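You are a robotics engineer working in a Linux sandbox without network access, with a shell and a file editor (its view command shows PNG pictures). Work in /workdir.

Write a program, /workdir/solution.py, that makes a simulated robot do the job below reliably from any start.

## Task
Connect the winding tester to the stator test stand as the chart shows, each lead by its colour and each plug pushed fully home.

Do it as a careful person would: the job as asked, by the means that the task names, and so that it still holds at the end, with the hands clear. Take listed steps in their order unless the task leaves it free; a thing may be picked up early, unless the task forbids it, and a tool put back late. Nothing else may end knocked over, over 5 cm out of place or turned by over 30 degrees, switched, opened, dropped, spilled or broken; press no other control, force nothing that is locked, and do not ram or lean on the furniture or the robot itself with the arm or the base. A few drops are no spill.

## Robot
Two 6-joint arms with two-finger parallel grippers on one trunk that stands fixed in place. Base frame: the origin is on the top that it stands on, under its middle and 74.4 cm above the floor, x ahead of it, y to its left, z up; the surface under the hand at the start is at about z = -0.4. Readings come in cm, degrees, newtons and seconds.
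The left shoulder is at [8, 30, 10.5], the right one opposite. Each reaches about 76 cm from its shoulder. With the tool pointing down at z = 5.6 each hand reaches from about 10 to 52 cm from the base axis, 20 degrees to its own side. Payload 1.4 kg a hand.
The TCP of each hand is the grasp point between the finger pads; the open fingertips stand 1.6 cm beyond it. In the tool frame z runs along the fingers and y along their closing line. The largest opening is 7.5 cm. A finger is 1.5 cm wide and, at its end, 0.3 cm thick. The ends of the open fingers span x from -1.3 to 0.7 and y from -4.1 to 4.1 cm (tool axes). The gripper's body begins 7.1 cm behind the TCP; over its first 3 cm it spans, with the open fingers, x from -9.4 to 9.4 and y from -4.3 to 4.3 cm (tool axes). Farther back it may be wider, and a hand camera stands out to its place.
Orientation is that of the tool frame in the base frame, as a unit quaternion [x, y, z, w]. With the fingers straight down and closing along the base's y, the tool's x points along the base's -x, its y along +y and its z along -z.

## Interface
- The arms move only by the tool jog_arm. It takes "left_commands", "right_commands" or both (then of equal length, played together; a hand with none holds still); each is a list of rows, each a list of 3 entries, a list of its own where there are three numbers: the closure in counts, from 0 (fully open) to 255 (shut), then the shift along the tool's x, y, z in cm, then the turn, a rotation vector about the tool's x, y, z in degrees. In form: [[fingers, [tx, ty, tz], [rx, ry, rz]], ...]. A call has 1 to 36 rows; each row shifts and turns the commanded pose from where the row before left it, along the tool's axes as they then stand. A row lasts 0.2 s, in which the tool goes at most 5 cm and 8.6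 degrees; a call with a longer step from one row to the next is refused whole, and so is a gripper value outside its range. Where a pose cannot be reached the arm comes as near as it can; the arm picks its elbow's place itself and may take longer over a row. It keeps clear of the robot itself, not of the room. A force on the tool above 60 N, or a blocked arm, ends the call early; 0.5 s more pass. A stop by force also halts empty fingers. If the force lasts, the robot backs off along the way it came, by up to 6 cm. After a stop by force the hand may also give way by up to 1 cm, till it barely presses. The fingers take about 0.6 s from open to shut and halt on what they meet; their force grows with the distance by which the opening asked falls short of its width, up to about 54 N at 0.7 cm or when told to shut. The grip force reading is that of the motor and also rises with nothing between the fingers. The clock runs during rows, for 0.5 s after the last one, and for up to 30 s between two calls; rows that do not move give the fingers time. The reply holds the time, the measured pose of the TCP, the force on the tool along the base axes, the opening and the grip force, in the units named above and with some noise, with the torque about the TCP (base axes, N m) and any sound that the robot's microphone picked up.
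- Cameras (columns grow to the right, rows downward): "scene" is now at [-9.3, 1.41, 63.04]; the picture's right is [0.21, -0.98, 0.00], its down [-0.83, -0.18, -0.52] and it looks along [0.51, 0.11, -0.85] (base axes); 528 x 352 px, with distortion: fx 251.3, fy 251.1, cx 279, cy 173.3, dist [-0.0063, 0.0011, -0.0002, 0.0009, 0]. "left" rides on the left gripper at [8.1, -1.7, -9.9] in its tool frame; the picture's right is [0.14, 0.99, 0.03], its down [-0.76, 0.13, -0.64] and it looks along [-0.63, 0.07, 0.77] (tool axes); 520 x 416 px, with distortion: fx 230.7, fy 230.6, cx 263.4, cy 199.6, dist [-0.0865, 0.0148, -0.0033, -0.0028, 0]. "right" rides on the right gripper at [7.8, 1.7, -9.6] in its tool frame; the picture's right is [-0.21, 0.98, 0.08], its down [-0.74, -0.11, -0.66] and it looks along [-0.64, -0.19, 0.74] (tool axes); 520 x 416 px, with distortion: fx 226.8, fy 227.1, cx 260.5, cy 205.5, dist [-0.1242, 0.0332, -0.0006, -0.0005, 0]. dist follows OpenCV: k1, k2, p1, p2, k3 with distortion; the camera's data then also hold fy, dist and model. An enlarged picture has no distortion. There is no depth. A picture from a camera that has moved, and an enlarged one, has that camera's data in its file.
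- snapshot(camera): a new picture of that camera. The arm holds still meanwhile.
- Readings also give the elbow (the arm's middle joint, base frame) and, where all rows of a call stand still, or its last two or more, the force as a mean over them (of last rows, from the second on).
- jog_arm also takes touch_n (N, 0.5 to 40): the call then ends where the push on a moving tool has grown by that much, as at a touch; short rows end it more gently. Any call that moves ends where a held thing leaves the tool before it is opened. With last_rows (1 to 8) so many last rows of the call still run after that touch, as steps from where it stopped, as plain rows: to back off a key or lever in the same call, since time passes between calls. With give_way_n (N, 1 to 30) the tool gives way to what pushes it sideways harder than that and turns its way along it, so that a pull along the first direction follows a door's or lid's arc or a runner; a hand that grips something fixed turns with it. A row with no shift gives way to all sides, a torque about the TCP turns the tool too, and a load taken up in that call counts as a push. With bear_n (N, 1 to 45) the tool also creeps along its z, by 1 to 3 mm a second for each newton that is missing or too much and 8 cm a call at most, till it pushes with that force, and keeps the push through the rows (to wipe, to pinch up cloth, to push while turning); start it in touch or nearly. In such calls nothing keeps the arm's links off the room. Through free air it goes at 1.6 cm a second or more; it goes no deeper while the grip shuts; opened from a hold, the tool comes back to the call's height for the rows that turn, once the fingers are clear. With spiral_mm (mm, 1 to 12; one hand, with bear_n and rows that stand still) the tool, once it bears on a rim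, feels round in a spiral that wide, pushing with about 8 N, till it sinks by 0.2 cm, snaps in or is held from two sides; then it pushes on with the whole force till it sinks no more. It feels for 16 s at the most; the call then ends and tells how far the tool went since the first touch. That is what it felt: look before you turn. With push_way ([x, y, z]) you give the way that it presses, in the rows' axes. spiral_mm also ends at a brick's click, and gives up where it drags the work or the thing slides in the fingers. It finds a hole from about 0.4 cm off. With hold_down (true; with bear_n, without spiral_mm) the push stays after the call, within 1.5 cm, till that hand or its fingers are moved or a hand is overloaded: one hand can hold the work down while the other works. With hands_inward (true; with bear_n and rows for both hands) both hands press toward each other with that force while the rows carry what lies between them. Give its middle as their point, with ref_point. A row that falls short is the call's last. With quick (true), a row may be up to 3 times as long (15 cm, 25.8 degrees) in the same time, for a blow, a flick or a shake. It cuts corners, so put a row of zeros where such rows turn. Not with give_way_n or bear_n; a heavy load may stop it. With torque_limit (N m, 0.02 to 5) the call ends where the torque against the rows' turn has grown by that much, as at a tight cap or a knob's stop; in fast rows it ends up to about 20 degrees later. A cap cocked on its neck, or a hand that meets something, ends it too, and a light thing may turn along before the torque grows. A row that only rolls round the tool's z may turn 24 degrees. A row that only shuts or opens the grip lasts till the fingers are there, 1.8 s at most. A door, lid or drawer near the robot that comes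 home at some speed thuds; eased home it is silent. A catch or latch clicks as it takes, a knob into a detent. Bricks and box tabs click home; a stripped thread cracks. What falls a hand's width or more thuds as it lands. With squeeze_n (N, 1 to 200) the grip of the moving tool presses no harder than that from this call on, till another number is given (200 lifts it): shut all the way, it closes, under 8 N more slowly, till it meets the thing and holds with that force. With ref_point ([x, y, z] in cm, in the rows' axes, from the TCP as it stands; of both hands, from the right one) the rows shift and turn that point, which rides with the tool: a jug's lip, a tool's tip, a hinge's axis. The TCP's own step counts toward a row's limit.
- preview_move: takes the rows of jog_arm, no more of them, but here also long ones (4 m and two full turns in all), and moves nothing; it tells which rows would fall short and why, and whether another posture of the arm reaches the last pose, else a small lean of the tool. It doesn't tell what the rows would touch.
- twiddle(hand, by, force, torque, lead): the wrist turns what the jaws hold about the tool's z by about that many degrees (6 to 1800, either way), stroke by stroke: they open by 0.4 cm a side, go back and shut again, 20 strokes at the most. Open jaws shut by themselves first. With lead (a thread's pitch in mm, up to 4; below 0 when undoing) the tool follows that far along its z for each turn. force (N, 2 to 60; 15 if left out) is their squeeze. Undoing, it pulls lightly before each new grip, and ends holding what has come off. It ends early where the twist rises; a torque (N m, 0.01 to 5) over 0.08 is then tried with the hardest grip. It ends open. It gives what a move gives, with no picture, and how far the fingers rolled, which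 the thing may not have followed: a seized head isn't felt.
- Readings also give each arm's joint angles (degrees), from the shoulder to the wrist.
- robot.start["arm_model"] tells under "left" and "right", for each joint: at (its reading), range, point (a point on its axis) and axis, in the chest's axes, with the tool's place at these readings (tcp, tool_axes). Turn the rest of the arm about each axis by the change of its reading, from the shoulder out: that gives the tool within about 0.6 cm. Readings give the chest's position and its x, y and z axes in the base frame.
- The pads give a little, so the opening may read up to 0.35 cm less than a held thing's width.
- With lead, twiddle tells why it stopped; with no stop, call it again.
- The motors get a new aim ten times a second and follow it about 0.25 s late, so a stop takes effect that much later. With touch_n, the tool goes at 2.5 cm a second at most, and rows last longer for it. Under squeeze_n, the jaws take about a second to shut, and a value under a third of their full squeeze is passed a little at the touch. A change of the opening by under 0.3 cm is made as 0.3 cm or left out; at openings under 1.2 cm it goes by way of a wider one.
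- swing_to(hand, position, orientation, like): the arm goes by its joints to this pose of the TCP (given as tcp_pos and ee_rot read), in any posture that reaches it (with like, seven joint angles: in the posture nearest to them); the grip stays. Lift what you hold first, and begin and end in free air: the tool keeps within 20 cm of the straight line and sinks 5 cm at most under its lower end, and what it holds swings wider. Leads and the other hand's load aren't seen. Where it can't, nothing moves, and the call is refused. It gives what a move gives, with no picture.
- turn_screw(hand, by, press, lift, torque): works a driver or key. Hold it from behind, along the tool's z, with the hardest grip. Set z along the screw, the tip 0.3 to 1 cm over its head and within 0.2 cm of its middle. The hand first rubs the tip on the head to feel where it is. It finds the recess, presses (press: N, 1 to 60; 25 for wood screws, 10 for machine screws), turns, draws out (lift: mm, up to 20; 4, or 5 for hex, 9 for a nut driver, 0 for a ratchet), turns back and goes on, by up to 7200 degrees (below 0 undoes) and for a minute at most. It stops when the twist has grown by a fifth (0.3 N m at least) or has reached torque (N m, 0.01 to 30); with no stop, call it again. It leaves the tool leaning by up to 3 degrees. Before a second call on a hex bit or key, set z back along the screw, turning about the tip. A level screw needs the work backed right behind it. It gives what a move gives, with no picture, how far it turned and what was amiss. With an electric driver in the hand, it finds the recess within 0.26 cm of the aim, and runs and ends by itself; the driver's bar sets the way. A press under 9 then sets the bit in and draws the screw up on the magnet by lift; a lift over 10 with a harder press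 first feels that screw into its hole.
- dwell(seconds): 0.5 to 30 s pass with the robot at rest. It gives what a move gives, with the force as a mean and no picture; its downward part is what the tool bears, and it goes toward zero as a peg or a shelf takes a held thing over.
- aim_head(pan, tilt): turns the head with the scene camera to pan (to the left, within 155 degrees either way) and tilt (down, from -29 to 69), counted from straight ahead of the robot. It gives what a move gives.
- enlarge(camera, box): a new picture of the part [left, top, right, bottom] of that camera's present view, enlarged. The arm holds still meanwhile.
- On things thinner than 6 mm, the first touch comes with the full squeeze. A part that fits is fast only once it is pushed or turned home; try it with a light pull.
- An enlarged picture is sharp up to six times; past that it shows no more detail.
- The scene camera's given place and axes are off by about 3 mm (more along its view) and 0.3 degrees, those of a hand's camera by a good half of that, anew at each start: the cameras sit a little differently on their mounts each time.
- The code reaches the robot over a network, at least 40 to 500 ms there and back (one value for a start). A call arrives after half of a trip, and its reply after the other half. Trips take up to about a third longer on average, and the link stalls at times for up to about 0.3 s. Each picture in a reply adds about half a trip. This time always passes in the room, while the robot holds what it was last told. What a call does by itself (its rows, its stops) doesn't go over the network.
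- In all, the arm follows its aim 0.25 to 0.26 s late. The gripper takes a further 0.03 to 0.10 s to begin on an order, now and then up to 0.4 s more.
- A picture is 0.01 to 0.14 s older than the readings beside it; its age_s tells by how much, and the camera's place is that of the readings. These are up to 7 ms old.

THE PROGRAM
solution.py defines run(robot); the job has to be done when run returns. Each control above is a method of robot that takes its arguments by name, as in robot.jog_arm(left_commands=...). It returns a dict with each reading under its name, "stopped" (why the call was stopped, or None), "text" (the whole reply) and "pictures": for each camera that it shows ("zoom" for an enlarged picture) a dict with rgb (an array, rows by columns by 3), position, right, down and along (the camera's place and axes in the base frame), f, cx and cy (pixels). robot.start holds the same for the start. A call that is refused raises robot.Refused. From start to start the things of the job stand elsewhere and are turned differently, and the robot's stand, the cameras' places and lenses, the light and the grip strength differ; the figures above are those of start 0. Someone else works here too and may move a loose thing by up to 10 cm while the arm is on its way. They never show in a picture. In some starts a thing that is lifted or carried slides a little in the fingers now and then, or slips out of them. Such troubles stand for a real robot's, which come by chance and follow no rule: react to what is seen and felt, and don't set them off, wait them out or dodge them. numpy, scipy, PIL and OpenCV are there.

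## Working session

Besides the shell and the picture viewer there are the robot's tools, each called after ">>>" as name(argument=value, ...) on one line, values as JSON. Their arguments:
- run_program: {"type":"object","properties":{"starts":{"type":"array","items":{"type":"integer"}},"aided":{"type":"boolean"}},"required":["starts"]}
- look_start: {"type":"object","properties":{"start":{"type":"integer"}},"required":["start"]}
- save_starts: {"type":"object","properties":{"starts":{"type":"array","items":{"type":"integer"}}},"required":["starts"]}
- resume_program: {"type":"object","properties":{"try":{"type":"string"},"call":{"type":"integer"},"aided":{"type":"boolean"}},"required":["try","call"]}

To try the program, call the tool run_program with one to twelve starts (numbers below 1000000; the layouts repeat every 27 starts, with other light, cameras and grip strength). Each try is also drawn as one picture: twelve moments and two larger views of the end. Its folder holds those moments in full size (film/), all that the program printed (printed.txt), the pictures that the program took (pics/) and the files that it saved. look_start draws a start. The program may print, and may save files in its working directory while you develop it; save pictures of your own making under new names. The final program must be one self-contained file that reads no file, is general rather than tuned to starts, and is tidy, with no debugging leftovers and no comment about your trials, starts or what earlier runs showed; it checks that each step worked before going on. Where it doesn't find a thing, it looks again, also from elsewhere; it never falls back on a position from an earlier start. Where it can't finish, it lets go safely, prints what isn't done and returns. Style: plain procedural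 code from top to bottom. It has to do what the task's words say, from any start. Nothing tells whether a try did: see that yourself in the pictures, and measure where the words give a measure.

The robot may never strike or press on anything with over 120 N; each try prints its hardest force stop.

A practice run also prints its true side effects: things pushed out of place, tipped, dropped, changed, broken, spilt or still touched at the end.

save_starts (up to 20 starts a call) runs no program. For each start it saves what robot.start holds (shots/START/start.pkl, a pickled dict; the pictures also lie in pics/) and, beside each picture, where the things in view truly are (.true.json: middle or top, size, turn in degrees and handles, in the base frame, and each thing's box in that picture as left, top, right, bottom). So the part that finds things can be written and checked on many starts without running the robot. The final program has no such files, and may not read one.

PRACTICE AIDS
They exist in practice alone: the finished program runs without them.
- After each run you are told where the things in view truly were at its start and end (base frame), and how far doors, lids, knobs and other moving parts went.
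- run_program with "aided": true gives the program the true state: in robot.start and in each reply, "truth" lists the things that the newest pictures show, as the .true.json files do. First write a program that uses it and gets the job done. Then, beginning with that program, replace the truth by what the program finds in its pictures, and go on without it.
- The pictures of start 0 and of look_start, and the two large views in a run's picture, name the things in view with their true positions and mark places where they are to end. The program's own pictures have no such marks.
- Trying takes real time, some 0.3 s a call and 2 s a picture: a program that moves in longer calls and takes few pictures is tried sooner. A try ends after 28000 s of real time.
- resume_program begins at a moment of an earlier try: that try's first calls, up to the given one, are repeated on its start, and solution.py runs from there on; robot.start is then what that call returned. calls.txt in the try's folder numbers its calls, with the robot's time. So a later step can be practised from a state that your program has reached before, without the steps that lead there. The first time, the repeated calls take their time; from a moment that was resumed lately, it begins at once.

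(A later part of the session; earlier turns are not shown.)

```bash
cd /workdir; cat parts/70_plugging.py
```

```text
# ---------------------------------------------------------------- plugging in
# A tip is the place of the pin's end, counted from the socket's mouth in the panel's axes.

def pin_end(cell):
    return np.array([(PLUG_HALF[0] + PIN_LENGTH) * cell["scale"], 0.0, 0.0])


def tool_for(cell, hand, mouth, tip):
    """The tool's pose that holds the plug square to the panel with its pin's end at tip."""
    return chain(chain(mouth, (tip - pin_end(cell), np.eye(3))), invert(cell[hand]["held"]))


def joints_for(cell, hand, mouth, tip):
    return solve(cell[hand]["fitted"], [tool_for(cell, hand, mouth, tip)])[0][0]


def sight_socket(cell, hand, device, colour):
    """The pose of the socket's mouth and the held plug's tip, as the hand's camera sees them."""
    panel = sight_panel(cell, hand, device)
    if not panel:
        return None, None
    mouth = socket_pose(device, colour, panel)
    return mouth, place(chain(invert(mouth), chain(tool_pose(cell, hand), cell[hand]["held"])), pin_end(cell))


def socket_pose(device, colour, panel):
    return chain(panel, (socket_places(device)[device["sockets"][colour]], np.eye(3)))


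def measure_held(cell, hand, colour):
    """Measures where the plug sits in the fingers. False if it doesn't sit as it was taken."""
    arm, tool = cell[hand], tool_pose(cell, hand)
    guess = chain(tool, arm["held"])
    view = close_up(cell, hand, guess[0], 5)
    pose, quality = fit_plug(cell, view, colour, guess, [0.4, 0.3, 0.3, 0.3, 0.05, 0.05], 0.6)
    note("held", colour, chain(invert(guess), pose)[0], quality, chain(invert(pose), tool)[0] - plugging_grip(cell)[0])  #DBG
    if quality < 0.2 or not holds_plug(cell, hand, square=True):
        return False
    pitched = fit_pitch(cell, view, pose)
    arm["held"] = chain(invert(tool), pitched or pose)
    ahead, _, above, _, pitch, _ = gap(plugging_grip(cell), invert(arm["held"]))
    note("sits", bool(pitched), ahead, above, pitch)  #DBG
    return bool(pitched or colour == "black") and -0.9 < ahead < 0.7 and above < 0.6 and abs(pitch) < 10


def inward_rates(arm, joints, mouth):
    """How many degrees each joint turns for a cm that the plug goes in."""
    return np.linalg.solve(forward(arm["fitted"], joints)[2][0], np.r_[mouth[1][:, 0], 0, 0, 0])


def inward_ways(cell, hand, mouth):
    """From -1 to 1, which way each joint turns as the pin enters."""
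    return np.clip(inward_rates(cell[hand], joints_for(cell, hand, mouth, np.zeros(3)), mouth) / 0.03, -1, 1)


def run_up(cell, hand, mouth, tip):
    """Backs off and brings the pin's end to tip, each joint turning the way it will turn going in."""
    arm, goal = cell[hand], joints_for(cell, hand, mouth, tip)
    ways = inward_ways(cell, hand, mouth)
    back = goal - ways * np.maximum(0.6 * np.abs(inward_rates(arm, goal, mouth)), 0.7)
    path = [read_joints(cell, hand) + leads(arm, -ways), back + leads(arm, -ways), back + leads(arm, ways)]
    return drive(cell, hand, path + list(np.linspace(back, goal, 4)[1:] + leads(arm, ways)), 1.5, rest=1)


def line_up(cell, hand, device, colour, mouth, wanted, trim):
    """Brings the pin's end to the wanted tip by eye, correcting the trim of the aim. Tells the mouth's pose, or None."""
    for _ in range(4):
        if not run_up(cell, hand, mouth, wanted + trim):
            return None
        mouth, tip = sight_socket(cell, hand, device, colour)
        if not mouth:
            return None
        note("line", tip - wanted)  #DBG
        trim -= (0.9 if np.linalg.norm(tip - wanted) > 0.35 else 0.55) * (tip - wanted)
        if np.linalg.norm((tip - wanted) * [0.3, 1, 1]) < 0.15:
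            break
    return mouth


def twisting(arm, pin, tool, force, down):
    """Aims that twist the tool to and fro about a pin while they push it on and down with these forces."""
    grip = chain(invert(pin), tool)
    path, room = solve(arm["fitted"], [chain(nudge(pin, [0, 0, 0, roll, 0, 0]), grip) for roll in TWISTS])
    ways = np.sign(inward_rates(arm, path[0], pin))
    return [strained(arm, joints if spare >= 0 else path[0], invert(grip)[0], pin[1] @ [force, 0, -down], ways)
            for joints, spare in zip(path, room)]


def shove(cell, hand, mouth, tip, force, down):
    """Pushes the plug on with this force and twists it, so that the pin doesn't bind.

    Bearing down on it as well keeps the device from sliding on the bench."""
    tip = tip + [0.15, 0, 0]
    pin = chain(mouth, (tip - [max(tip[0] / 2, 0.2), 0, 0], np.eye(3)))
    return drive(cell, hand, twisting(cell[hand], pin, tool_for(cell, hand, mouth, tip), force, down), 2.5, rest=1)


def find_hole(cell, hand, device, colour, mouth):
    """Feeds the pin into the socket, drawing back after each miss. A pin that is in creeps on, but not down."""
    trim, across = np.zeros(3), np.array([0, 1, 1])
    for aside, up in HOLE_SEARCH:
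        wanted = np.array([-0.85, aside, up + 0.1])
        mouth = line_up(cell, hand, device, colour, mouth, wanted, trim)
        if not mouth:
            return False
        inside = joints_for(cell, hand, mouth, wanted + trim + [1.3, 0, 0])
        drive(cell, hand, [inside + leads(cell[hand], inward_ways(cell, hand, mouth))], 0.25, rest=1)
        depths = []
        for force, down in ((2.5, 0.0), (4.0, 4.0), (0, 0)):
            mouth, tip = sight_socket(cell, hand, device, colour)
            if not mouth:
                return False
            note("FED", colour, device["kind"], "wanted", wanted, "tip", tip, "next", force, down)  #DBG
            depths.append(tip[0])
            astray = np.linalg.norm((tip - wanted) * across)
            if astray > 0.35:
                break
            if tip[0] > 0.25 or not force and astray < 0.2 and tip[0] > np.clip(depths[0] + 0.03, -0.4, 0.1):
                return True
            if force and not shove(cell, hand, mouth, tip, force, down):
                return False
        trim -= 0.3 * np.clip(tip - wanted, -0.3, 0.3) * across
    return False


def pinches(hand, stand):
    """Holds on the rim of the stator's core, from the hand's side."""
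    for around, tilt, askew in itertools.product(range(-10, 61, 10), range(50, 101, 5), (0, 5, 10)):
        axes = stand["pose"][1] @ hand_axes(SIDE[hand] * (askew - 90), tilt)
        rim = on_device(stand, STATOR_MIDDLE + turn([-SIDE[hand] * around, 0, 0]) @ UP * (STATOR_RADIUS - 1))
        yield {"tool": (rim - axes @ FINGER_CORNER, axes), "opening": FULL_OPENING,
               "way": unit([-1, 0, -0.6]), "merit": 2 - askew / 40 - abs(around - tilt + 90) / 150}


def presses(hand, device, tops, aside):
    """Holds with the tips of the shut fingers on these points of a device, best in line with the socket."""
    for top, yaw, tilt, spin in itertools.product(tops, range(0, 121, 12), range(10, 81, 7), range(-60, 61, 20)):
        axes = hand_axes(-SIDE[hand] * yaw, tilt) @ turn([0, 0, spin])
        if (FINGER_RIDGES @ axes[2]).min() > 0.1:
            yield {"tool": (on_device(device, top) - axes @ FINGER_CORNER, axes), "opening": 0.0,
                   "way": unit([-0.1, 0, -1]), "merit": -0.6 * axes[2, 2] - abs(top[1] - aside) / 30}


def ways_to_hold(hand, device, colour):
    aside = (2 - device["sockets"][colour]) * SOCKET_PITCH
    if device["kind"] == "stand":
        tops = [*(STATOR_MIDDLE + [[0, 0, STATOR_RADIUS], [1.5, 0, STATOR_RADIUS]]), (9, 10.3 * SIDE[hand], FOOT_HEIGHT)]
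        return [*pinches(hand, device), *presses(hand, device, tops, aside)]
    asides = np.unique(np.clip(aside + SIDE[hand] * np.array([0, 4.5, 9]), -9, 9))
    return list(presses(hand, device, itertools.product((6.5, 10.5), asides, [PANEL_HEIGHT["tester"]]), aside))


def bearing_aim(arm, joints, device, hold, push_force):
    """The aim that bears on the device as hard as the hold allows without outdoing a push on the panel."""
    return strained(arm, joints, FINGER_CORNER, device["pose"][1] @ hold["way"] * min(push_force / -hold["way"][0], HOLDING))


def choose_hold(cell, hand, device, colour, working):
    """Merit and hold for this hand on the device, beside the other's working tool. Without a hold, 0 and None."""
    arm, pusher, holds = cell[hand], cell[OTHER[hand]], ways_to_hold(hand, device, colour)
    joints, room = solve(arm["fitted"], [hold["tool"] for hold in holds])
    room = np.minimum(room, 3 + solve(arm["fitted"], [shifted(hold["tool"], 3.5 * UP) for hold in holds])[1])
    mouth = socket_pose(device, colour, device["pose"])
    beside = [arm_cloud(pusher, twisting(pusher, mouth, working, force, force)[:3], 2 * PLUG_HALF[1]) for force in (0, 14)]
    best = 0.0, None
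    for index in sorted(np.flatnonzero(room > 4), key=lambda index: -holds[index]["merit"]):
        hold = holds[index]
        if hold["merit"] + 1 < best[0]:
            break
        centres, radii = arm_cloud(arm, joints[index], hold["opening"])
        bearing = arm_cloud(arm, bearing_aim(arm, joints[index], device, hold, 14), 0.0)
        apart = min(cloud_gap((centres, radii), beside[0])[0], 1.0 + 0.6 * cloud_gap(bearing, beside[1])[0])
        fingers = place(invert(hold["tool"]), centres)[..., 2] > -5.3
        easy = min((room[index] - 3) / 6, (apart + 0.5) / 3, (room_at(cell, centres) - radii)[~fingers].min() / 1.8, 1)
        if easy > 0.25 and easy + hold["merit"] > best[0]:
            best = easy + hold["merit"], hold
            hold["dbg"] = f"z{hold['tool'][0][2]:.0f}r{room[index]:.0f}a{apart:.1f}c{(room_at(cell, centres) - radii)[~fingers].min():.1f}s{np.abs(bearing_aim(arm, joints[index], device, hold, 14) - joints[index]).max():.0f}", joints[index].round()  #DBG
    note("hold", hand, best[0], best[1] and (best[1]["dbg"], best[1]["way"]))  #DBG
    return best


def plugging_hand(cell, device, colour):
    """The hand that is to plug this lead in, so that the other can hold the device."""
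    mouth = socket_pose(device, colour, device["pose"])
    tools = [chain(nudge(mouth, [-back, 0, 0, 0, 0, 0]), plugging_grip(cell)) for back in (5.5, 2, -1)]
    merits = {}
    for hand in HANDS:
        room = solve(cell[hand]["fitted"], tools)[1].min()
        holding = choose_hold(cell, OTHER[hand], device, colour, tools[1])[0] if room > 0 else 0
        merits[hand] = min(room / 12, 1) + holding / 5 - np.linalg.norm(mouth[0] - cell[hand]["model"]["points"][0]) / 100
    note("hands", colour, device["kind"], merits)  #DBG
    return max(HANDS, key=merits.get)


def bear(cell, hand, device, hold, push_force):
    arm = cell[hand]
    aim = bearing_aim(arm, solve(arm["fitted"], [hold["tool"]])[0][0], device, hold, push_force)
    if np.abs(aim - arm["aim"]).max() < 0.1: return True  #DBG
    ok = drive(cell, hand, [aim], 1.0, rest=1); note("bear", push_force, device["pose"][1].T @ (place(tool_pose(cell, hand), FINGER_CORNER) - place(hold["tool"], FINGER_CORNER)), cell["reply"][hand + "_contact_force"]); return ok  #DBG
    return np.allclose(aim, arm["aim"]) or drive(cell, hand, [aim], 1.0, rest=1)


def push(cell, hand, device, colour, forces, hold=None):
    """Pushes ever harder and tells how that ends.

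    The plug snaps "home", or is "stuck", or its pin skids "beside" the hole, or it has "slipped" in the fingers,
    or the device "slides"."""
    snaps, state = cell["snaps"], "slipped"
    mouth, first = sight_socket(cell, hand, device, colour)
    tip = first
    for force in forces:
        down, was = min(1.3 * force, 13), (mouth, tip)
        if not (mouth and (not hold or bear(cell, OTHER[hand], device, hold, force - 1))
                and shove(cell, hand, mouth, tip, force, down)):
            break
        mouth, tip = sight_socket(cell, hand, device, colour)
        if not mouth:
            break
        note("PUSH", colour, device["kind"], force, tip, gap(was[0], mouth)[[0, 1, 5]], turn_vector(mouth[1].T @ chain(tool_pose(cell, hand), cell[hand]["held"])[1]).round(1))  #DBG
        if chain(invert(was[0]), mouth)[0][0] > 0.28:
            note("!! slid", force, round(chain(invert(was[0]), mouth)[0][0], 1))  #DBG
            device["slides_at"], state = min(device["slides_at"], force), "slides"
        if cell["snaps"] > snaps or state == "slides":
            if cell["snaps"] > snaps: note("SNAP", colour, device["kind"], force)  #DBG
            break
        unbent = tip - FLEX * np.array([force, 0, -down])
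        if np.linalg.norm((unbent - first)[1:]) > 0.35 or unbent[0] > PIN_LENGTH + 0.1 or force >= 12 and tip[0] < 0.3:
            state = "beside" if was[1][0] < 0.6 else "slipped"
            note("!!", state, force)  #DBG
            break
    else:
        state = "stuck"
    for share, each in itertools.product((0.2, 0.25, 0.33, 0.5, 1) if hold else (), HANDS):
        relax(cell, each, share)
    relax(cell, hand)
    return "home" if cell["snaps"] > snaps else state


def press_home(cell, hand, device, colour):
    """Like push, up to the full force. If the device gives way, the other hand holds it."""
    state = push(cell, hand, device, colour, [force for force in PUSHES if force < min(device["slides_at"] - 2, 22)])
    if state not in ("stuck", "slides"):
        return state
    other = OTHER[hand]
    device["pose"] = level(sight_panel(cell, hand, device) or device["pose"])
    _, hold = choose_hold(cell, other, device, colour, tool_pose(cell, hand))
    if hold:
        cell[other]["opening"] = hold["opening"]
    if not hold or not travel(cell, other, shifted(hold["tool"], 3.5 * UP)):
        note("!! no hold")  #DBG
        return push(cell, hand, device, colour, PUSHES)
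    if glide(cell, other, hold["tool"], 0.7):
        note("touch", tool_pose(cell, other)[0] - hold["tool"][0], hold["way"])  #DBG
        snapshot(cell, other)  #DBG
        if set_fingers(cell, other, 0.0) > hold["opening"] - 4:
            snapshot(cell, "scene"); snapshot(cell, other); note("shut", cell["reply"][other + "_width"])  #DBG
            state = push(cell, hand, device, colour, PUSHES, hold)
        set_fingers(cell, other, hold["opening"])
    glide(cell, other, shifted(hold["tool"], 3.5 * UP))
    park(cell, other)
    return state


def leave_socket(cell, hand, device):
    relax(cell, hand)
    set_fingers(cell, hand, PICK_OPENING)
    cell[hand]["held"] = None
    glide(cell, hand, shifted(tool_pose(cell, hand), device["pose"][1] @ [-2.5, 0, 4.5]))


def plug_in(cell, hand, device, colour):
    """Takes the held plug to its socket and pushes it in. False if it isn't home."""
    before = shifted(tool_for(cell, hand, socket_pose(device, colour, device["pose"]), np.array([-2.0, 0, 0])), 2.5 * UP)
    if not travel(cell, hand, before, 2.5) or not measure_held(cell, hand, colour):
        note("!! not held")  #DBG
        return False
    mouth, _ = sight_socket(cell, hand, device, colour)
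    snaps, state = cell["snaps"], "beside"
    found = (mouth and glide(cell, hand, tool_for(cell, hand, mouth, np.array([-1.3, 0, 0])), 1.0)
             and find_hole(cell, hand, device, colour, mouth))
    if cell["snaps"] > snaps:
        state = "home"
    elif found:
        state = press_home(cell, hand, device, colour)
    if state == "beside":
        relax(cell, hand)
        glide(cell, hand, shifted(tool_pose(cell, hand), -1.5 * device["pose"][1][:, 0]))
        glide(cell, hand, before)
        return False
    device["plugged"][colour] = state == "home"
    note("PLUGGED", colour, device["kind"], device["plugged"][colour])  #DBG
    leave_socket(cell, hand, device)
    return device["plugged"][colour]


def press_again(cell, hand, device, colour):
    """Takes a new grip on a plug that stands out of its socket and pushes it in. False if it isn't home."""
    arm, wanted, state = cell[hand], np.array([1.1, 0, 0]), "stuck"
    plug = wanted - pin_end(cell), np.eye(3)
    grip = chain(plug, plugging_grip(cell))
    arm["opening"] = PICK_OPENING
    note("== AGAIN", colour, device["kind"])  #DBG
    if not travel(cell, hand, chain(socket_pose(device, colour, device["pose"]), shifted(grip, [-2.5, 0, 4.5]))):
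        return False
    arm["held"], trim = invert(plugging_grip(cell)), np.zeros(3)
    mouth, _ = sight_socket(cell, hand, device, colour)
    for tip in (wanted + 2 * UP, wanted):
        mouth = (mouth and glide(cell, hand, tool_for(cell, hand, mouth, tip + trim), 1.0)
                 and line_up(cell, hand, device, colour, mouth, tip, trim))
    if mouth and set_fingers(cell, hand, 0.0) < 0.7:
        state = "missing"
    elif mouth and holds_plug(cell, hand):
        mouth = sight_socket(cell, hand, device, colour)[0] or mouth
        arm["held"] = chain(invert(tool_pose(cell, hand)), chain(mouth, plug))
        state = press_home(cell, hand, device, colour)
        device["plugged"][colour] = state in ("home", "stuck")
    note("PLUGGED", colour, device["kind"], device["plugged"][colour])  #DBG
    leave_socket(cell, hand, device)
    if state == "missing":
        del device["plugged"][colour]
    return device["plugged"].get(colour, False)
```

```bash
cd /workdir; cat parts/50_looking.py parts/80_freeing.py parts/90_job.py
```

```text
# ---------------------------------------------------------------- looking

def snapshot(cell, camera):
    view = as_view(cell["robot"].snapshot(camera=camera)["pictures"][camera])
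    view["id"] = STAT["pics"]  #DBG
    if camera in HANDS:
        view["pose"] = chain(tool_pose(cell, camera), cell[camera]["mount"])
    cell["lenses"][camera] = view
    return view


def turn_head(cell, pan, tilt):
    cell["robot"].aim_head(pan=pan, tilt=tilt)
    snapshot(cell, "scene")


def close_up(cell, camera, point, span):
    """An enlarged picture that shows span cm from side to side round a point."""
    lens = cell["lenses"][camera]
    if camera in HANDS:
        lens = {**lens, "pose": chain(tool_pose(cell, camera), cell[camera]["mount"])}
    size = np.array(lens["image"].shape[1::-1])
    depth = max((point - lens["pose"][0]) @ lens["pose"][1][:, 2], 1.0)
    box = np.ceil(size * np.clip(span * lens["f"][0] / depth / size[0], 1 / 6, 0.9))
    corner = np.clip(project(lens, point) - box / 2, 0, size - box).round()
    reply = cell["robot"].enlarge(camera=camera, box=np.r_[corner, corner + box].astype(int).tolist())
    view = as_view(reply["pictures"]["zoom"])
    view["id"] = STAT["pics"]  #DBG
    return {**view, "pose": lens["pose"]}


def scan_bench(cell):
    """Enlarged pictures of the head camera that together show the whole work place."""
    return [close_up(cell, "scene", np.array([x, y, cell["table"]]), 52) for x in (43, 19) for y in (32, 0, -32)]


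def survey_devices(cell):
    """Finds both devices in the head camera's pictures. False if one is missing."""
    found = {}
    for pose in 2 * HEAD_POSES:
        turn_head(cell, *pose)
        for kind, device in find_socket_rows(cell, scan_bench(cell)).items():
            if measure_panel(cell, device, close_up(cell, "scene", device["pose"][0] + UP, 31)):
                found[kind] = device
        if len(found) == len(PANEL_HEIGHT):
            cell.update(devices=found, scale=np.mean([device["scale"] for device in found.values()]))
            return True
    return False


def follow_device(cell, device):
    """Finds a device again, also if it has been moved. Gives a close view in its panel's frame, or None."""
    for shift in sorted(itertools.product((0, -5, 5, -10, 10), repeat=2), key=np.linalg.norm):
        guess = shifted(device["pose"], [*shift, 0])
        view = close_up(cell, "scene", guess[0] + UP, 31)
        camera = locate_camera({**device, "pose": guess}, view, 2.0)
        if camera:
            sockets = socket_places(device)
            seen = project({**view, "pose": camera}, sockets)

            def misfit(spot):
                return (project(view, place(panel_pose(cell, *spot, device["scale"]), sockets)) - seen).ravel()

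            spot = least_squares(misfit, [*guess[0][:2], heading(guess[1][:, 0])]).x
            note("follow", device["kind"], shift, spot, STAT)  #DBG
            device["pose"] = panel_pose(cell, *spot, device["scale"])
            return {**view, "pose": chain(invert(device["pose"]), view["pose"])}
    note("follow FAILED", device["kind"])  #DBG
    return None


def behind_something(cell, point):
    """Whether the head camera sees a device or the robot on its way to this point."""
    eye = cell["lenses"]["scene"]["pose"][0]
    return room_at(cell, point + np.outer(np.linspace(0, 0.25, 30), eye - point)).min() < -0.2


def map_leads(cell):
    """Maps where each colour shows on the bench, up to a lead's length to either side of the devices."""
    image, seen = table_map(scan_bench(cell), lying_height(cell))
    middle = np.mean([device["pose"][0] for device in cell["devices"].values()], axis=0)
    seen &= np.abs(map_points(0) - middle)[..., 1] < CABLE_LENGTH
    bench, smooth = np.median(image[seen], axis=0) + 1, blur(image, 1.0)
    balanced = smooth * (bench.mean() / bench) ** 0.8
    cell["maps"] = {colour: np.maximum(likeness(smooth, colour), likeness(balanced, colour)) * seen for colour in COLOURS}
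    keep_map(image)  #DBG


def lead_patches(cell, colour):
    """Where a lead shows on the map. Small dark patches, and those that hug another lead, are shadows."""
    if colour != "black":
        return cell["maps"][colour] > 0.5
    beside = ndimage.binary_dilation(np.any([lead_patches(cell, name) for name in TINTS], axis=0), iterations=2)
    dark = cell["maps"]["black"] * ~beside
    patches, _ = ndimage.label(ndimage.binary_opening(dark > 0.5, np.ones((2, 2))))
    return (patches > 0) & (np.bincount(patches.ravel(), (dark > 0.8).ravel())[patches] > 1.5 * MAP_RES ** 2)


def room_on_bench(cell, colour):
    """A map of how far it is to the nearest lead of another colour."""
    own = ndimage.binary_dilation(lead_patches(cell, colour), iterations=2)
    others = np.any([lead_patches(cell, name) for name in COLOURS if name != colour], axis=0)
    return ndimage.distance_transform_edt(own | ~others).astype(np.float32) / MAP_RES


def likely_plugs(cell, colour):
    return [(score, pose) for score, pose in plug_candidates(cell["maps"][colour], lying_height(cell))
            if not behind_something(cell, pose[0])]


def loose_plugs(cell, colour, count):
    """Poses of up to count plugs of a colour that lie on the bench."""
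    found = []
    for score, guess in likely_plugs(cell, colour)[:6]:
        if sum(merit > 1.7 for merit, _ in found) == count:
            break
        view = close_up(cell, "scene", guess[0], 20)
        pose, quality = fit_plug(cell, view, colour, guess, [0.5, 0.5, 0.02, 3, 3, 10], 0.6)
        note("candidate", colour, pose[0], heading(pose[1][:, 0]), score, quality)  #DBG
        found.append((score + quality, level(pose)))
    return [pose for merit, pose in sorted(found, key=lambda each: -each[0])[:count] if merit > 1.3]


def seek_plugs(cell, colour, count):
    """Like loose_plugs, but turns the head and looks again till a plug shows."""
    plugs = loose_plugs(cell, colour, count)
    if plugs:
        return plugs
    for pose in HEAD_POSES[::-1]:
        note("!! seek", colour)  #DBG
        turn_head(cell, *pose)
        map_leads(cell)
        plugs = loose_plugs(cell, colour, count)
        if plugs:
            turn_head(cell, *HEAD_POSES[0])
            break
    return plugs


def sight_panel(cell, hand, device):
    """The panel's pose as this hand's camera sees it, or None."""
    view = snapshot(cell, hand)
    camera = locate_camera(device, view, 1.0)
    if not camera: note("NO PANEL", STAT)  #DBG
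    return camera and chain(view["pose"], invert(camera))


def calibrate(cell, hand):
    """Shows the panels to the hand's camera from several sides, to learn where the hand truly is."""
    arm = cell[hand]
    arm["opening"] = FULL_OPENING
    far, near = sorted(cell["devices"].values(), key=lambda device: SIDE[hand] * device["pose"][0][1])
    for device, back, aside, up, yaw, tilt in ((near, 11, 0, 9, 0, 20), (near, 10, 6, 5, -25, 25), (near, 7, 0, 4, 0, 38),
                                               (near, 10, -6, 5, 25, 25), (far, 9, 5, 6, -25, 38)):
        pose = np.array([-back, SIDE[hand] * aside, up]), hand_axes(SIDE[hand] * yaw, tilt)
        if travel(cell, hand, chain(device["pose"], pose)):
            camera = locate_camera(device, snapshot(cell, hand), 1.5 if arm["sightings"] else 5.0)
            note("sighting", hand, camera is not None, STAT)  #DBG
            if camera:
                add_sighting(cell, hand, chain(device["pose"], camera))
    return len(arm["sightings"]) > 1


# ---------------------------------------------------------------- leads that are caught

def silhouette(cell, device):
    """The part of the map that a device covers, as the head camera sees it."""
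    eye = cell["lenses"]["scene"]["pose"][0]
    covered = np.zeros(cell["maps"]["black"].shape, np.uint8)
    for pose, low, high in device_boxes(device):
        rays = place(pose, list(itertools.product(*zip(low, high)))) - eye
        corners = map_pixels(eye + rays * (lying_height(cell) - eye[2]) / rays[:, 2:])
        cv2.fillConvexPoly(covered, cv2.convexHull(corners.round().astype(np.int32)), 1)
    return covered > 0


def pinned_lead(cell):
    """The colour of a lead that runs in under a device and comes out elsewhere, and that device; or None."""
    devices = list(cell["devices"].values())
    distances = [ndimage.distance_transform_edt(~silhouette(cell, device)) / MAP_RES for device in devices]
    for colour, (device, away) in itertools.product(sorted(COLOURS, key="black".__eq__), zip(devices, distances)):
        depth = place(invert(device["pose"]), map_points(0))[..., 0]
        shown = lead_patches(cell, colour) & (depth < 0.9 * DEVICE_DEPTH) & ((np.min(distances, axis=0) > 0.3) | (depth < 0.2))
        pieces, _ = ndimage.label(ndimage.binary_dilation(shown, iterations=6))
        ends = [piece for piece in np.unique(pieces[shown & (away < 2.0)]) if away[pieces == piece].max() > 3.5]
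        holding = {pieces[tuple(map_pixels(pose[0])[::-1].astype(int))] for _, pose in likely_plugs(cell, colour)[:2]}
        if len(ends) > 1 and len(holding) > 1:
            return colour, device
    return None


def brace(cell, hand, device):
    """Leans shut fingers lightly on the top of a device's panel. False if the hand doesn't get there."""
    arm, ahead = cell[hand], device["pose"][1][:, 0]
    nose = FINGER_CORNER - [FINGER_SLOPE[1][0], 0, 0]
    spots = [(0, SIDE[hand] * aside, PANEL_HEIGHT[device["kind"]] - 1.3) for aside in (0, 2.2, 6.6)]
    tools = [(point - axes @ nose, axes) for point in on_device(device, spots)
             for axes in (hand_axes(heading(ahead) - SIDE[hand] * 20, tilt) for tilt in (52, 64))]
    joints, room = solve(arm["fitted"], tools)
    tool, joints = tools[np.argmax(room > 6)], joints[np.argmax(room > 6)]
    aim = strained(arm, joints, nose, BRACING * ahead, np.sign(inward_rates(arm, joints, device["pose"])))
    arm["opening"] = 0.0
    note("brace", room)  #DBG
    return (room.max() > 6 and travel(cell, hand, shifted(tool, 1.5 * UP - 3 * ahead))
            and glide(cell, hand, shifted(tool, -ahead), 1.0, within=0.15) and drive(cell, hand, [aim], 0.4))


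def pull_free(cell, colour, device):
    """Draws a lead out from under the front of a device, while the other hand keeps the device from following."""
    plugs = sorted(loose_plugs(cell, colour, 2), key=lambda plug: -place(invert(device["pose"]), plug[0])[0])
    for plug, far_plug in zip(plugs, plugs[::-1]):
        local = place(invert(device["pose"]), plug[0])
        option = choose_grip(cell, HANDS[int(local[1] < 0)], colour, plug)
        if not option:
            continue
        _, hand, grip = option
        note("== FREE", colour, hand)  #DBG
        braced = False
        if take(cell, hand, colour, plug, grip):
            positions, axes, cost = free_spots(cell, colour, plug)
            short = np.linalg.norm(plug[0] - far_plug[0]) + 3 - np.linalg.norm(positions - far_plug[0], axis=1)
            behind = place(invert(device["pose"]), positions)[:, 0] + 13
            spots = positions, axes, cost + 0.5 * np.maximum(short, 0) + np.maximum(behind, 0)
            spot = choose_spot(cell, hand, spots, hand, [grip], 0)
            braced = spot and brace(cell, OTHER[hand], device)
            note("!! braced", braced)  #DBG
            cell[hand]["most_lag"] = PULLING_LAG
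            out = device["pose"][1] @ [min(-5 - local[0], 0), np.sign(local[1]), 1.5]
            if spot and glide(cell, hand, shifted(tool_pose(cell, hand), out)):
                set_down(cell, hand, spot)
            cell[hand]["most_lag"] = SNAG_LAG
            relax(cell, hand)
            snapshot(cell, "scene")  #DBG
        let_go(cell, hand)
        if braced:
            relax(cell, OTHER[hand], pace=0.4)
            glide(cell, OTHER[hand], shifted(tool_pose(cell, OTHER[hand]), -5 * device["pose"][1][:, 0]))
        return


def tug_lead(cell, colour):
    """Takes a lead by its cable, near a loose end, and draws that end toward the middle of the bench."""
    shown = lead_patches(cell, colour)
    covered = ndimage.binary_opening(shown, np.ones((9, 9)))
    for device in cell["devices"].values():
        covered |= silhouette(cell, device)
    points = map_points(lying_height(cell))[shown & ~ndimage.binary_dilation(covered, iterations=40)][::8]
    poses = [(point, turn([0, 0, heading(np.linalg.svd(points[apart < 1.5] - point)[2][0]) + flip]))
             for point, apart in zip(points[::3], cdist(points[::3], points)) for flip in (0, 180)]
    if not poses:
        return
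    points, middle = np.array([pose[0] for pose in poses]), np.array([*BENCH_MIDDLE, lying_height(cell)])
    ends = [pose[0] for _, pose in likely_plugs(cell, colour)[:1]]
    merits = 2 * np.minimum(sample(room_on_bench(cell, colour), map_pixels(points)), 2.0)
    merits += 0.15 * (-cdist(points, ends)[:, 0] if ends else cdist(points, [middle])[:, 0])
    for device in cell["devices"].values():
        if colour in device["plugged"]:
            merits -= np.maximum(20 - cdist(points, [socket_pose(device, colour, device["pose"])[0]])[:, 0], 0)
    tools = [shifted(chain(pose, grip_pose(cell, hand_axes(0, 0))), -0.75 * UP) for pose in poses]
    merits = [merits - 3 * times_tried(cell, hand, tools) + 10 * (ease(cell, hand, tools) > 0.6) for hand in HANDS]
    side, best = np.unravel_index(np.argmax(merits), np.shape(merits))
    hand, tool = HANDS[side], tools[best]
    note("== TUG", colour, hand, tool[0].round())  #DBG
    cell[hand]["tried"].append(tool)
    cell[hand]["opening"] = PICK_OPENING + 0.6
    if travel(cell, hand, raised(tool, HOVER)) and glide(cell, hand, tool, 0.7, within=0.2):
        if 0.1 < set_fingers(cell, hand, 0.0) < 0.7 and glide(cell, hand, raised(tool, 3.0)):
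            way = middle - points[best]
            path, room = solve(cell[hand]["fitted"], [shifted(tool, 3 * UP + step * unit(way)) for step in (3, 6, 9)])
            carry(cell, hand, path[room > 0], 1.5)
            glide(cell, hand, shifted(tool_pose(cell, hand), -2 * UP))
        note("!! tugged", cell["reply"][hand + "_width"])  #DBG
    let_go(cell, hand)


# ---------------------------------------------------------------- the job

def standing_out(cell, device, colour, view):
    """How far a plug stands out of its socket in a view of the panel, or None if it isn't there."""
    home = socket_places(device)[device["sockets"][colour]] - [PLUG_HALF[0] * cell["scale"], 0, 0], np.eye(3)
    pose, quality = max((fit_plug(cell, view, colour, shifted(home, [-out, 0, 0]), [0.4, 0.03, 0.01, 8, 0.5, 0.5], 0.2,
                                  front=0.3) for out in (0.0, 0.5, 1.0)), key=lambda fit: fit[1])
    note("seat", device["kind"], colour, device["plugged"][colour], home[0][0] - pose[0][0], quality)  #DBG
    return home[0][0] - pose[0][0] if quality > 0.12 else None


def look_round(cell):
    """With the hands out of the way, sees where the devices and the leads now are and which plugs are still home."""
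    for hand in HANDS:
        park(cell, hand)
    views = [follow_device(cell, device) for device in cell["devices"].values()]
    map_leads(cell)
    for device, view in zip(cell["devices"].values(), views):
        for colour, home in list(device["plugged"].items()) if view else ():
            out, count = standing_out(cell, device, colour, view), len(open_devices(cell, colour))
            if out is not None:
                device["plugged"][colour] = home and out < 0.38
            elif len(loose_plugs(cell, colour, count + 1)) > count:
                del device["plugged"][colour]
            if home and not device["plugged"].get(colour): note("!! CAME OUT", colour, device["kind"], out)  #DBG


def open_devices(cell, colour):
    """The devices that still lack this lead, from left to right."""
    return sorted((device for device in cell["devices"].values() if colour not in device["plugged"]),
                  key=lambda device: -device["pose"][0][1])


def unfinished(cell, colour):
    return [device for device in cell["devices"].values() if not device["plugged"].get(colour)]


def next_lead(cell, setbacks, layings):
    """The lead to go on with: a begun one first, then the one nearest to the devices."""
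    def rank(colour):
        count = len(open_devices(cell, colour))
        ahead = [max(place(invert(device["pose"]), pose[0])[0] for device in cell["devices"].values()) + pose[0][0]
                 for _, pose in likely_plugs(cell, colour)[:count]]
        return setbacks[colour] // 4, count, not layings[colour], -max(ahead, default=0)

    return min((colour for colour in COLOURS if unfinished(cell, colour) and setbacks[colour] < 12),
               key=rank, default=None)


def plan_end(cell, device, colour, plug):
    """Merit, picking hand, grip and plugging hand for one end of a lead. The grip is None for the plugging grip."""
    plugger = plugging_hand(cell, device, colour)
    if ready_to_plug(cell, plugger, colour, plug):
        return np.inf, plugger, None, plugger
    return *(choose_grip(cell, plugger, colour, plug) or (-np.inf, None, None)), plugger


def advance_lead(cell, colour, layings):
    """Plugs one end of a lead in, or lays it ready for that. False if neither came off."""
    for device in unfinished(cell, colour):
        if colour in device["plugged"]:
            return press_again(cell, plugging_hand(cell, device, colour), device, colour)
    devices = open_devices(cell, colour)
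    plugs = sorted(seek_plugs(cell, colour, len(devices)), key=lambda plug: -plug[0][1])
    if len(plugs) < len(devices):
        devices = [min(devices, key=lambda device: abs(device["pose"][0][1] - plug[0][1])) for plug in plugs]
    plans = [(*plan_end(cell, device, colour, plug), device, plug) for device, plug in zip(devices, plugs)]
    _, hand, grip, plugger, device, plug = max(plans, key=lambda plan: plan[0], default=[None] * 6)
    if not hand:
        note("!! no way", colour, len(plugs))  #DBG
        tug_lead(cell, colour)
        return False
    note("== PLUG", colour, device["kind"], hand, plugger, "direct" if not grip else "flip" if grip[1][1, 1] < 0 else "fwd")  #DBG
    done = False
    plug = take(cell, hand, colour, plug, grip or plugging_grip(cell))
    if plug:
        slip_out(cell, hand, colour, plug)
    if plug and lift(cell, hand):
        spots = free_spots(cell, colour, plug)
        spring = np.sign(heading(plug[1][:, 0])) * min(20 + 12 * layings[colour], 50)
        square = holds_plug(cell, hand, square=True)
        spot = (square and grip and hand == plugger and grip[1][1, 1] > 0
                and choose_spot(cell, hand, spots, hand, [plugging_grip(cell)], 0))
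        if not square or grip and not spot:
            layings[colour] += 1
            done = lay_ready(cell, hand, spots, plugger, spring) and layings[colour] < 3
        elif not grip or set_down(cell, hand, spot) and tip_back(cell, hand, colour) and lift(cell, hand):
            layings[colour] = 0
            done = plug_in(cell, hand, device, colour)
            if cell[hand]["held"] and holds_plug(cell, hand):
                lay_ready(cell, hand, spots, plugger, spring)
    let_go(cell, hand)
    return done


def learn_work_place(cell):
    """Finds the devices, reads the chart and learns where the hands truly are. Tells what is amiss, or None."""
    if not survey_devices(cell):
        return "the tester and the test stand were not both found"
    if not read_chart(cell):
        return "the chart could not be read"
    for hand in HANDS:
        cell[hand]["sightings"] = []
        placed = calibrate(cell, hand) or calibrate(cell, hand)
        park(cell, hand)
        if not placed:
            return f"the {hand} hand's camera did not find the panels"
    return None


def free_leads(cell):
    """Draws out any lead that a device stands on. True if there was one, so that the device now stands otherwise."""
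    for count in range(4):
        look_round(cell)
        pinned = pinned_lead(cell)
        if not pinned or count == 3:
            return count > 0
        pull_free(cell, *pinned)


def connect_leads(cell):
    """Goes from lead to lead, with a look round after each step, till all are home or none can be helped."""
    setbacks, layings = dict.fromkeys(COLOURS, 0), dict.fromkeys(COLOURS, 0)
    look_round(cell)
    for _ in range(MOST_STEPS):
        colour = next_lead(cell, setbacks, layings)
        if checkpoint(cell) or sum(setbacks.values()) > 8: break  #DBG
        if not colour:
            break
        if not advance_lead(cell, colour, layings):
            note("SETBACK", colour)  #DBG
            setbacks[colour] += 1
            if setbacks[colour] % 4 == 0 and open_devices(cell, colour):
                look_round(cell)
                tug_lead(cell, colour)
        elif not layings[colour]:
            for hand in HANDS:
                cell[hand]["tried"] = []
        look_round(cell)


def run(robot):
    cell = {"robot": robot, "reply": robot.start, "table": -0.55, "devices": {}, "snaps": 0,
            "lenses": {camera: as_view(picture) for camera, picture in robot.start["pictures"].items()}}
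    for hand in HANDS:
        cell[hand] = new_arm(robot.start, hand)
    for hand in HANDS:
        park(cell, hand)
    amiss = learn_work_place(cell) or free_leads(cell) and learn_work_place(cell)
    if amiss:
        print(f"Not done: no lead is connected, because {amiss}.")
        return
    connect_leads(cell)
    for colour in COLOURS:
        for device in unfinished(cell, colour):
            print(f"Not done: the {colour} lead is not home in the {device['kind']}.")
```

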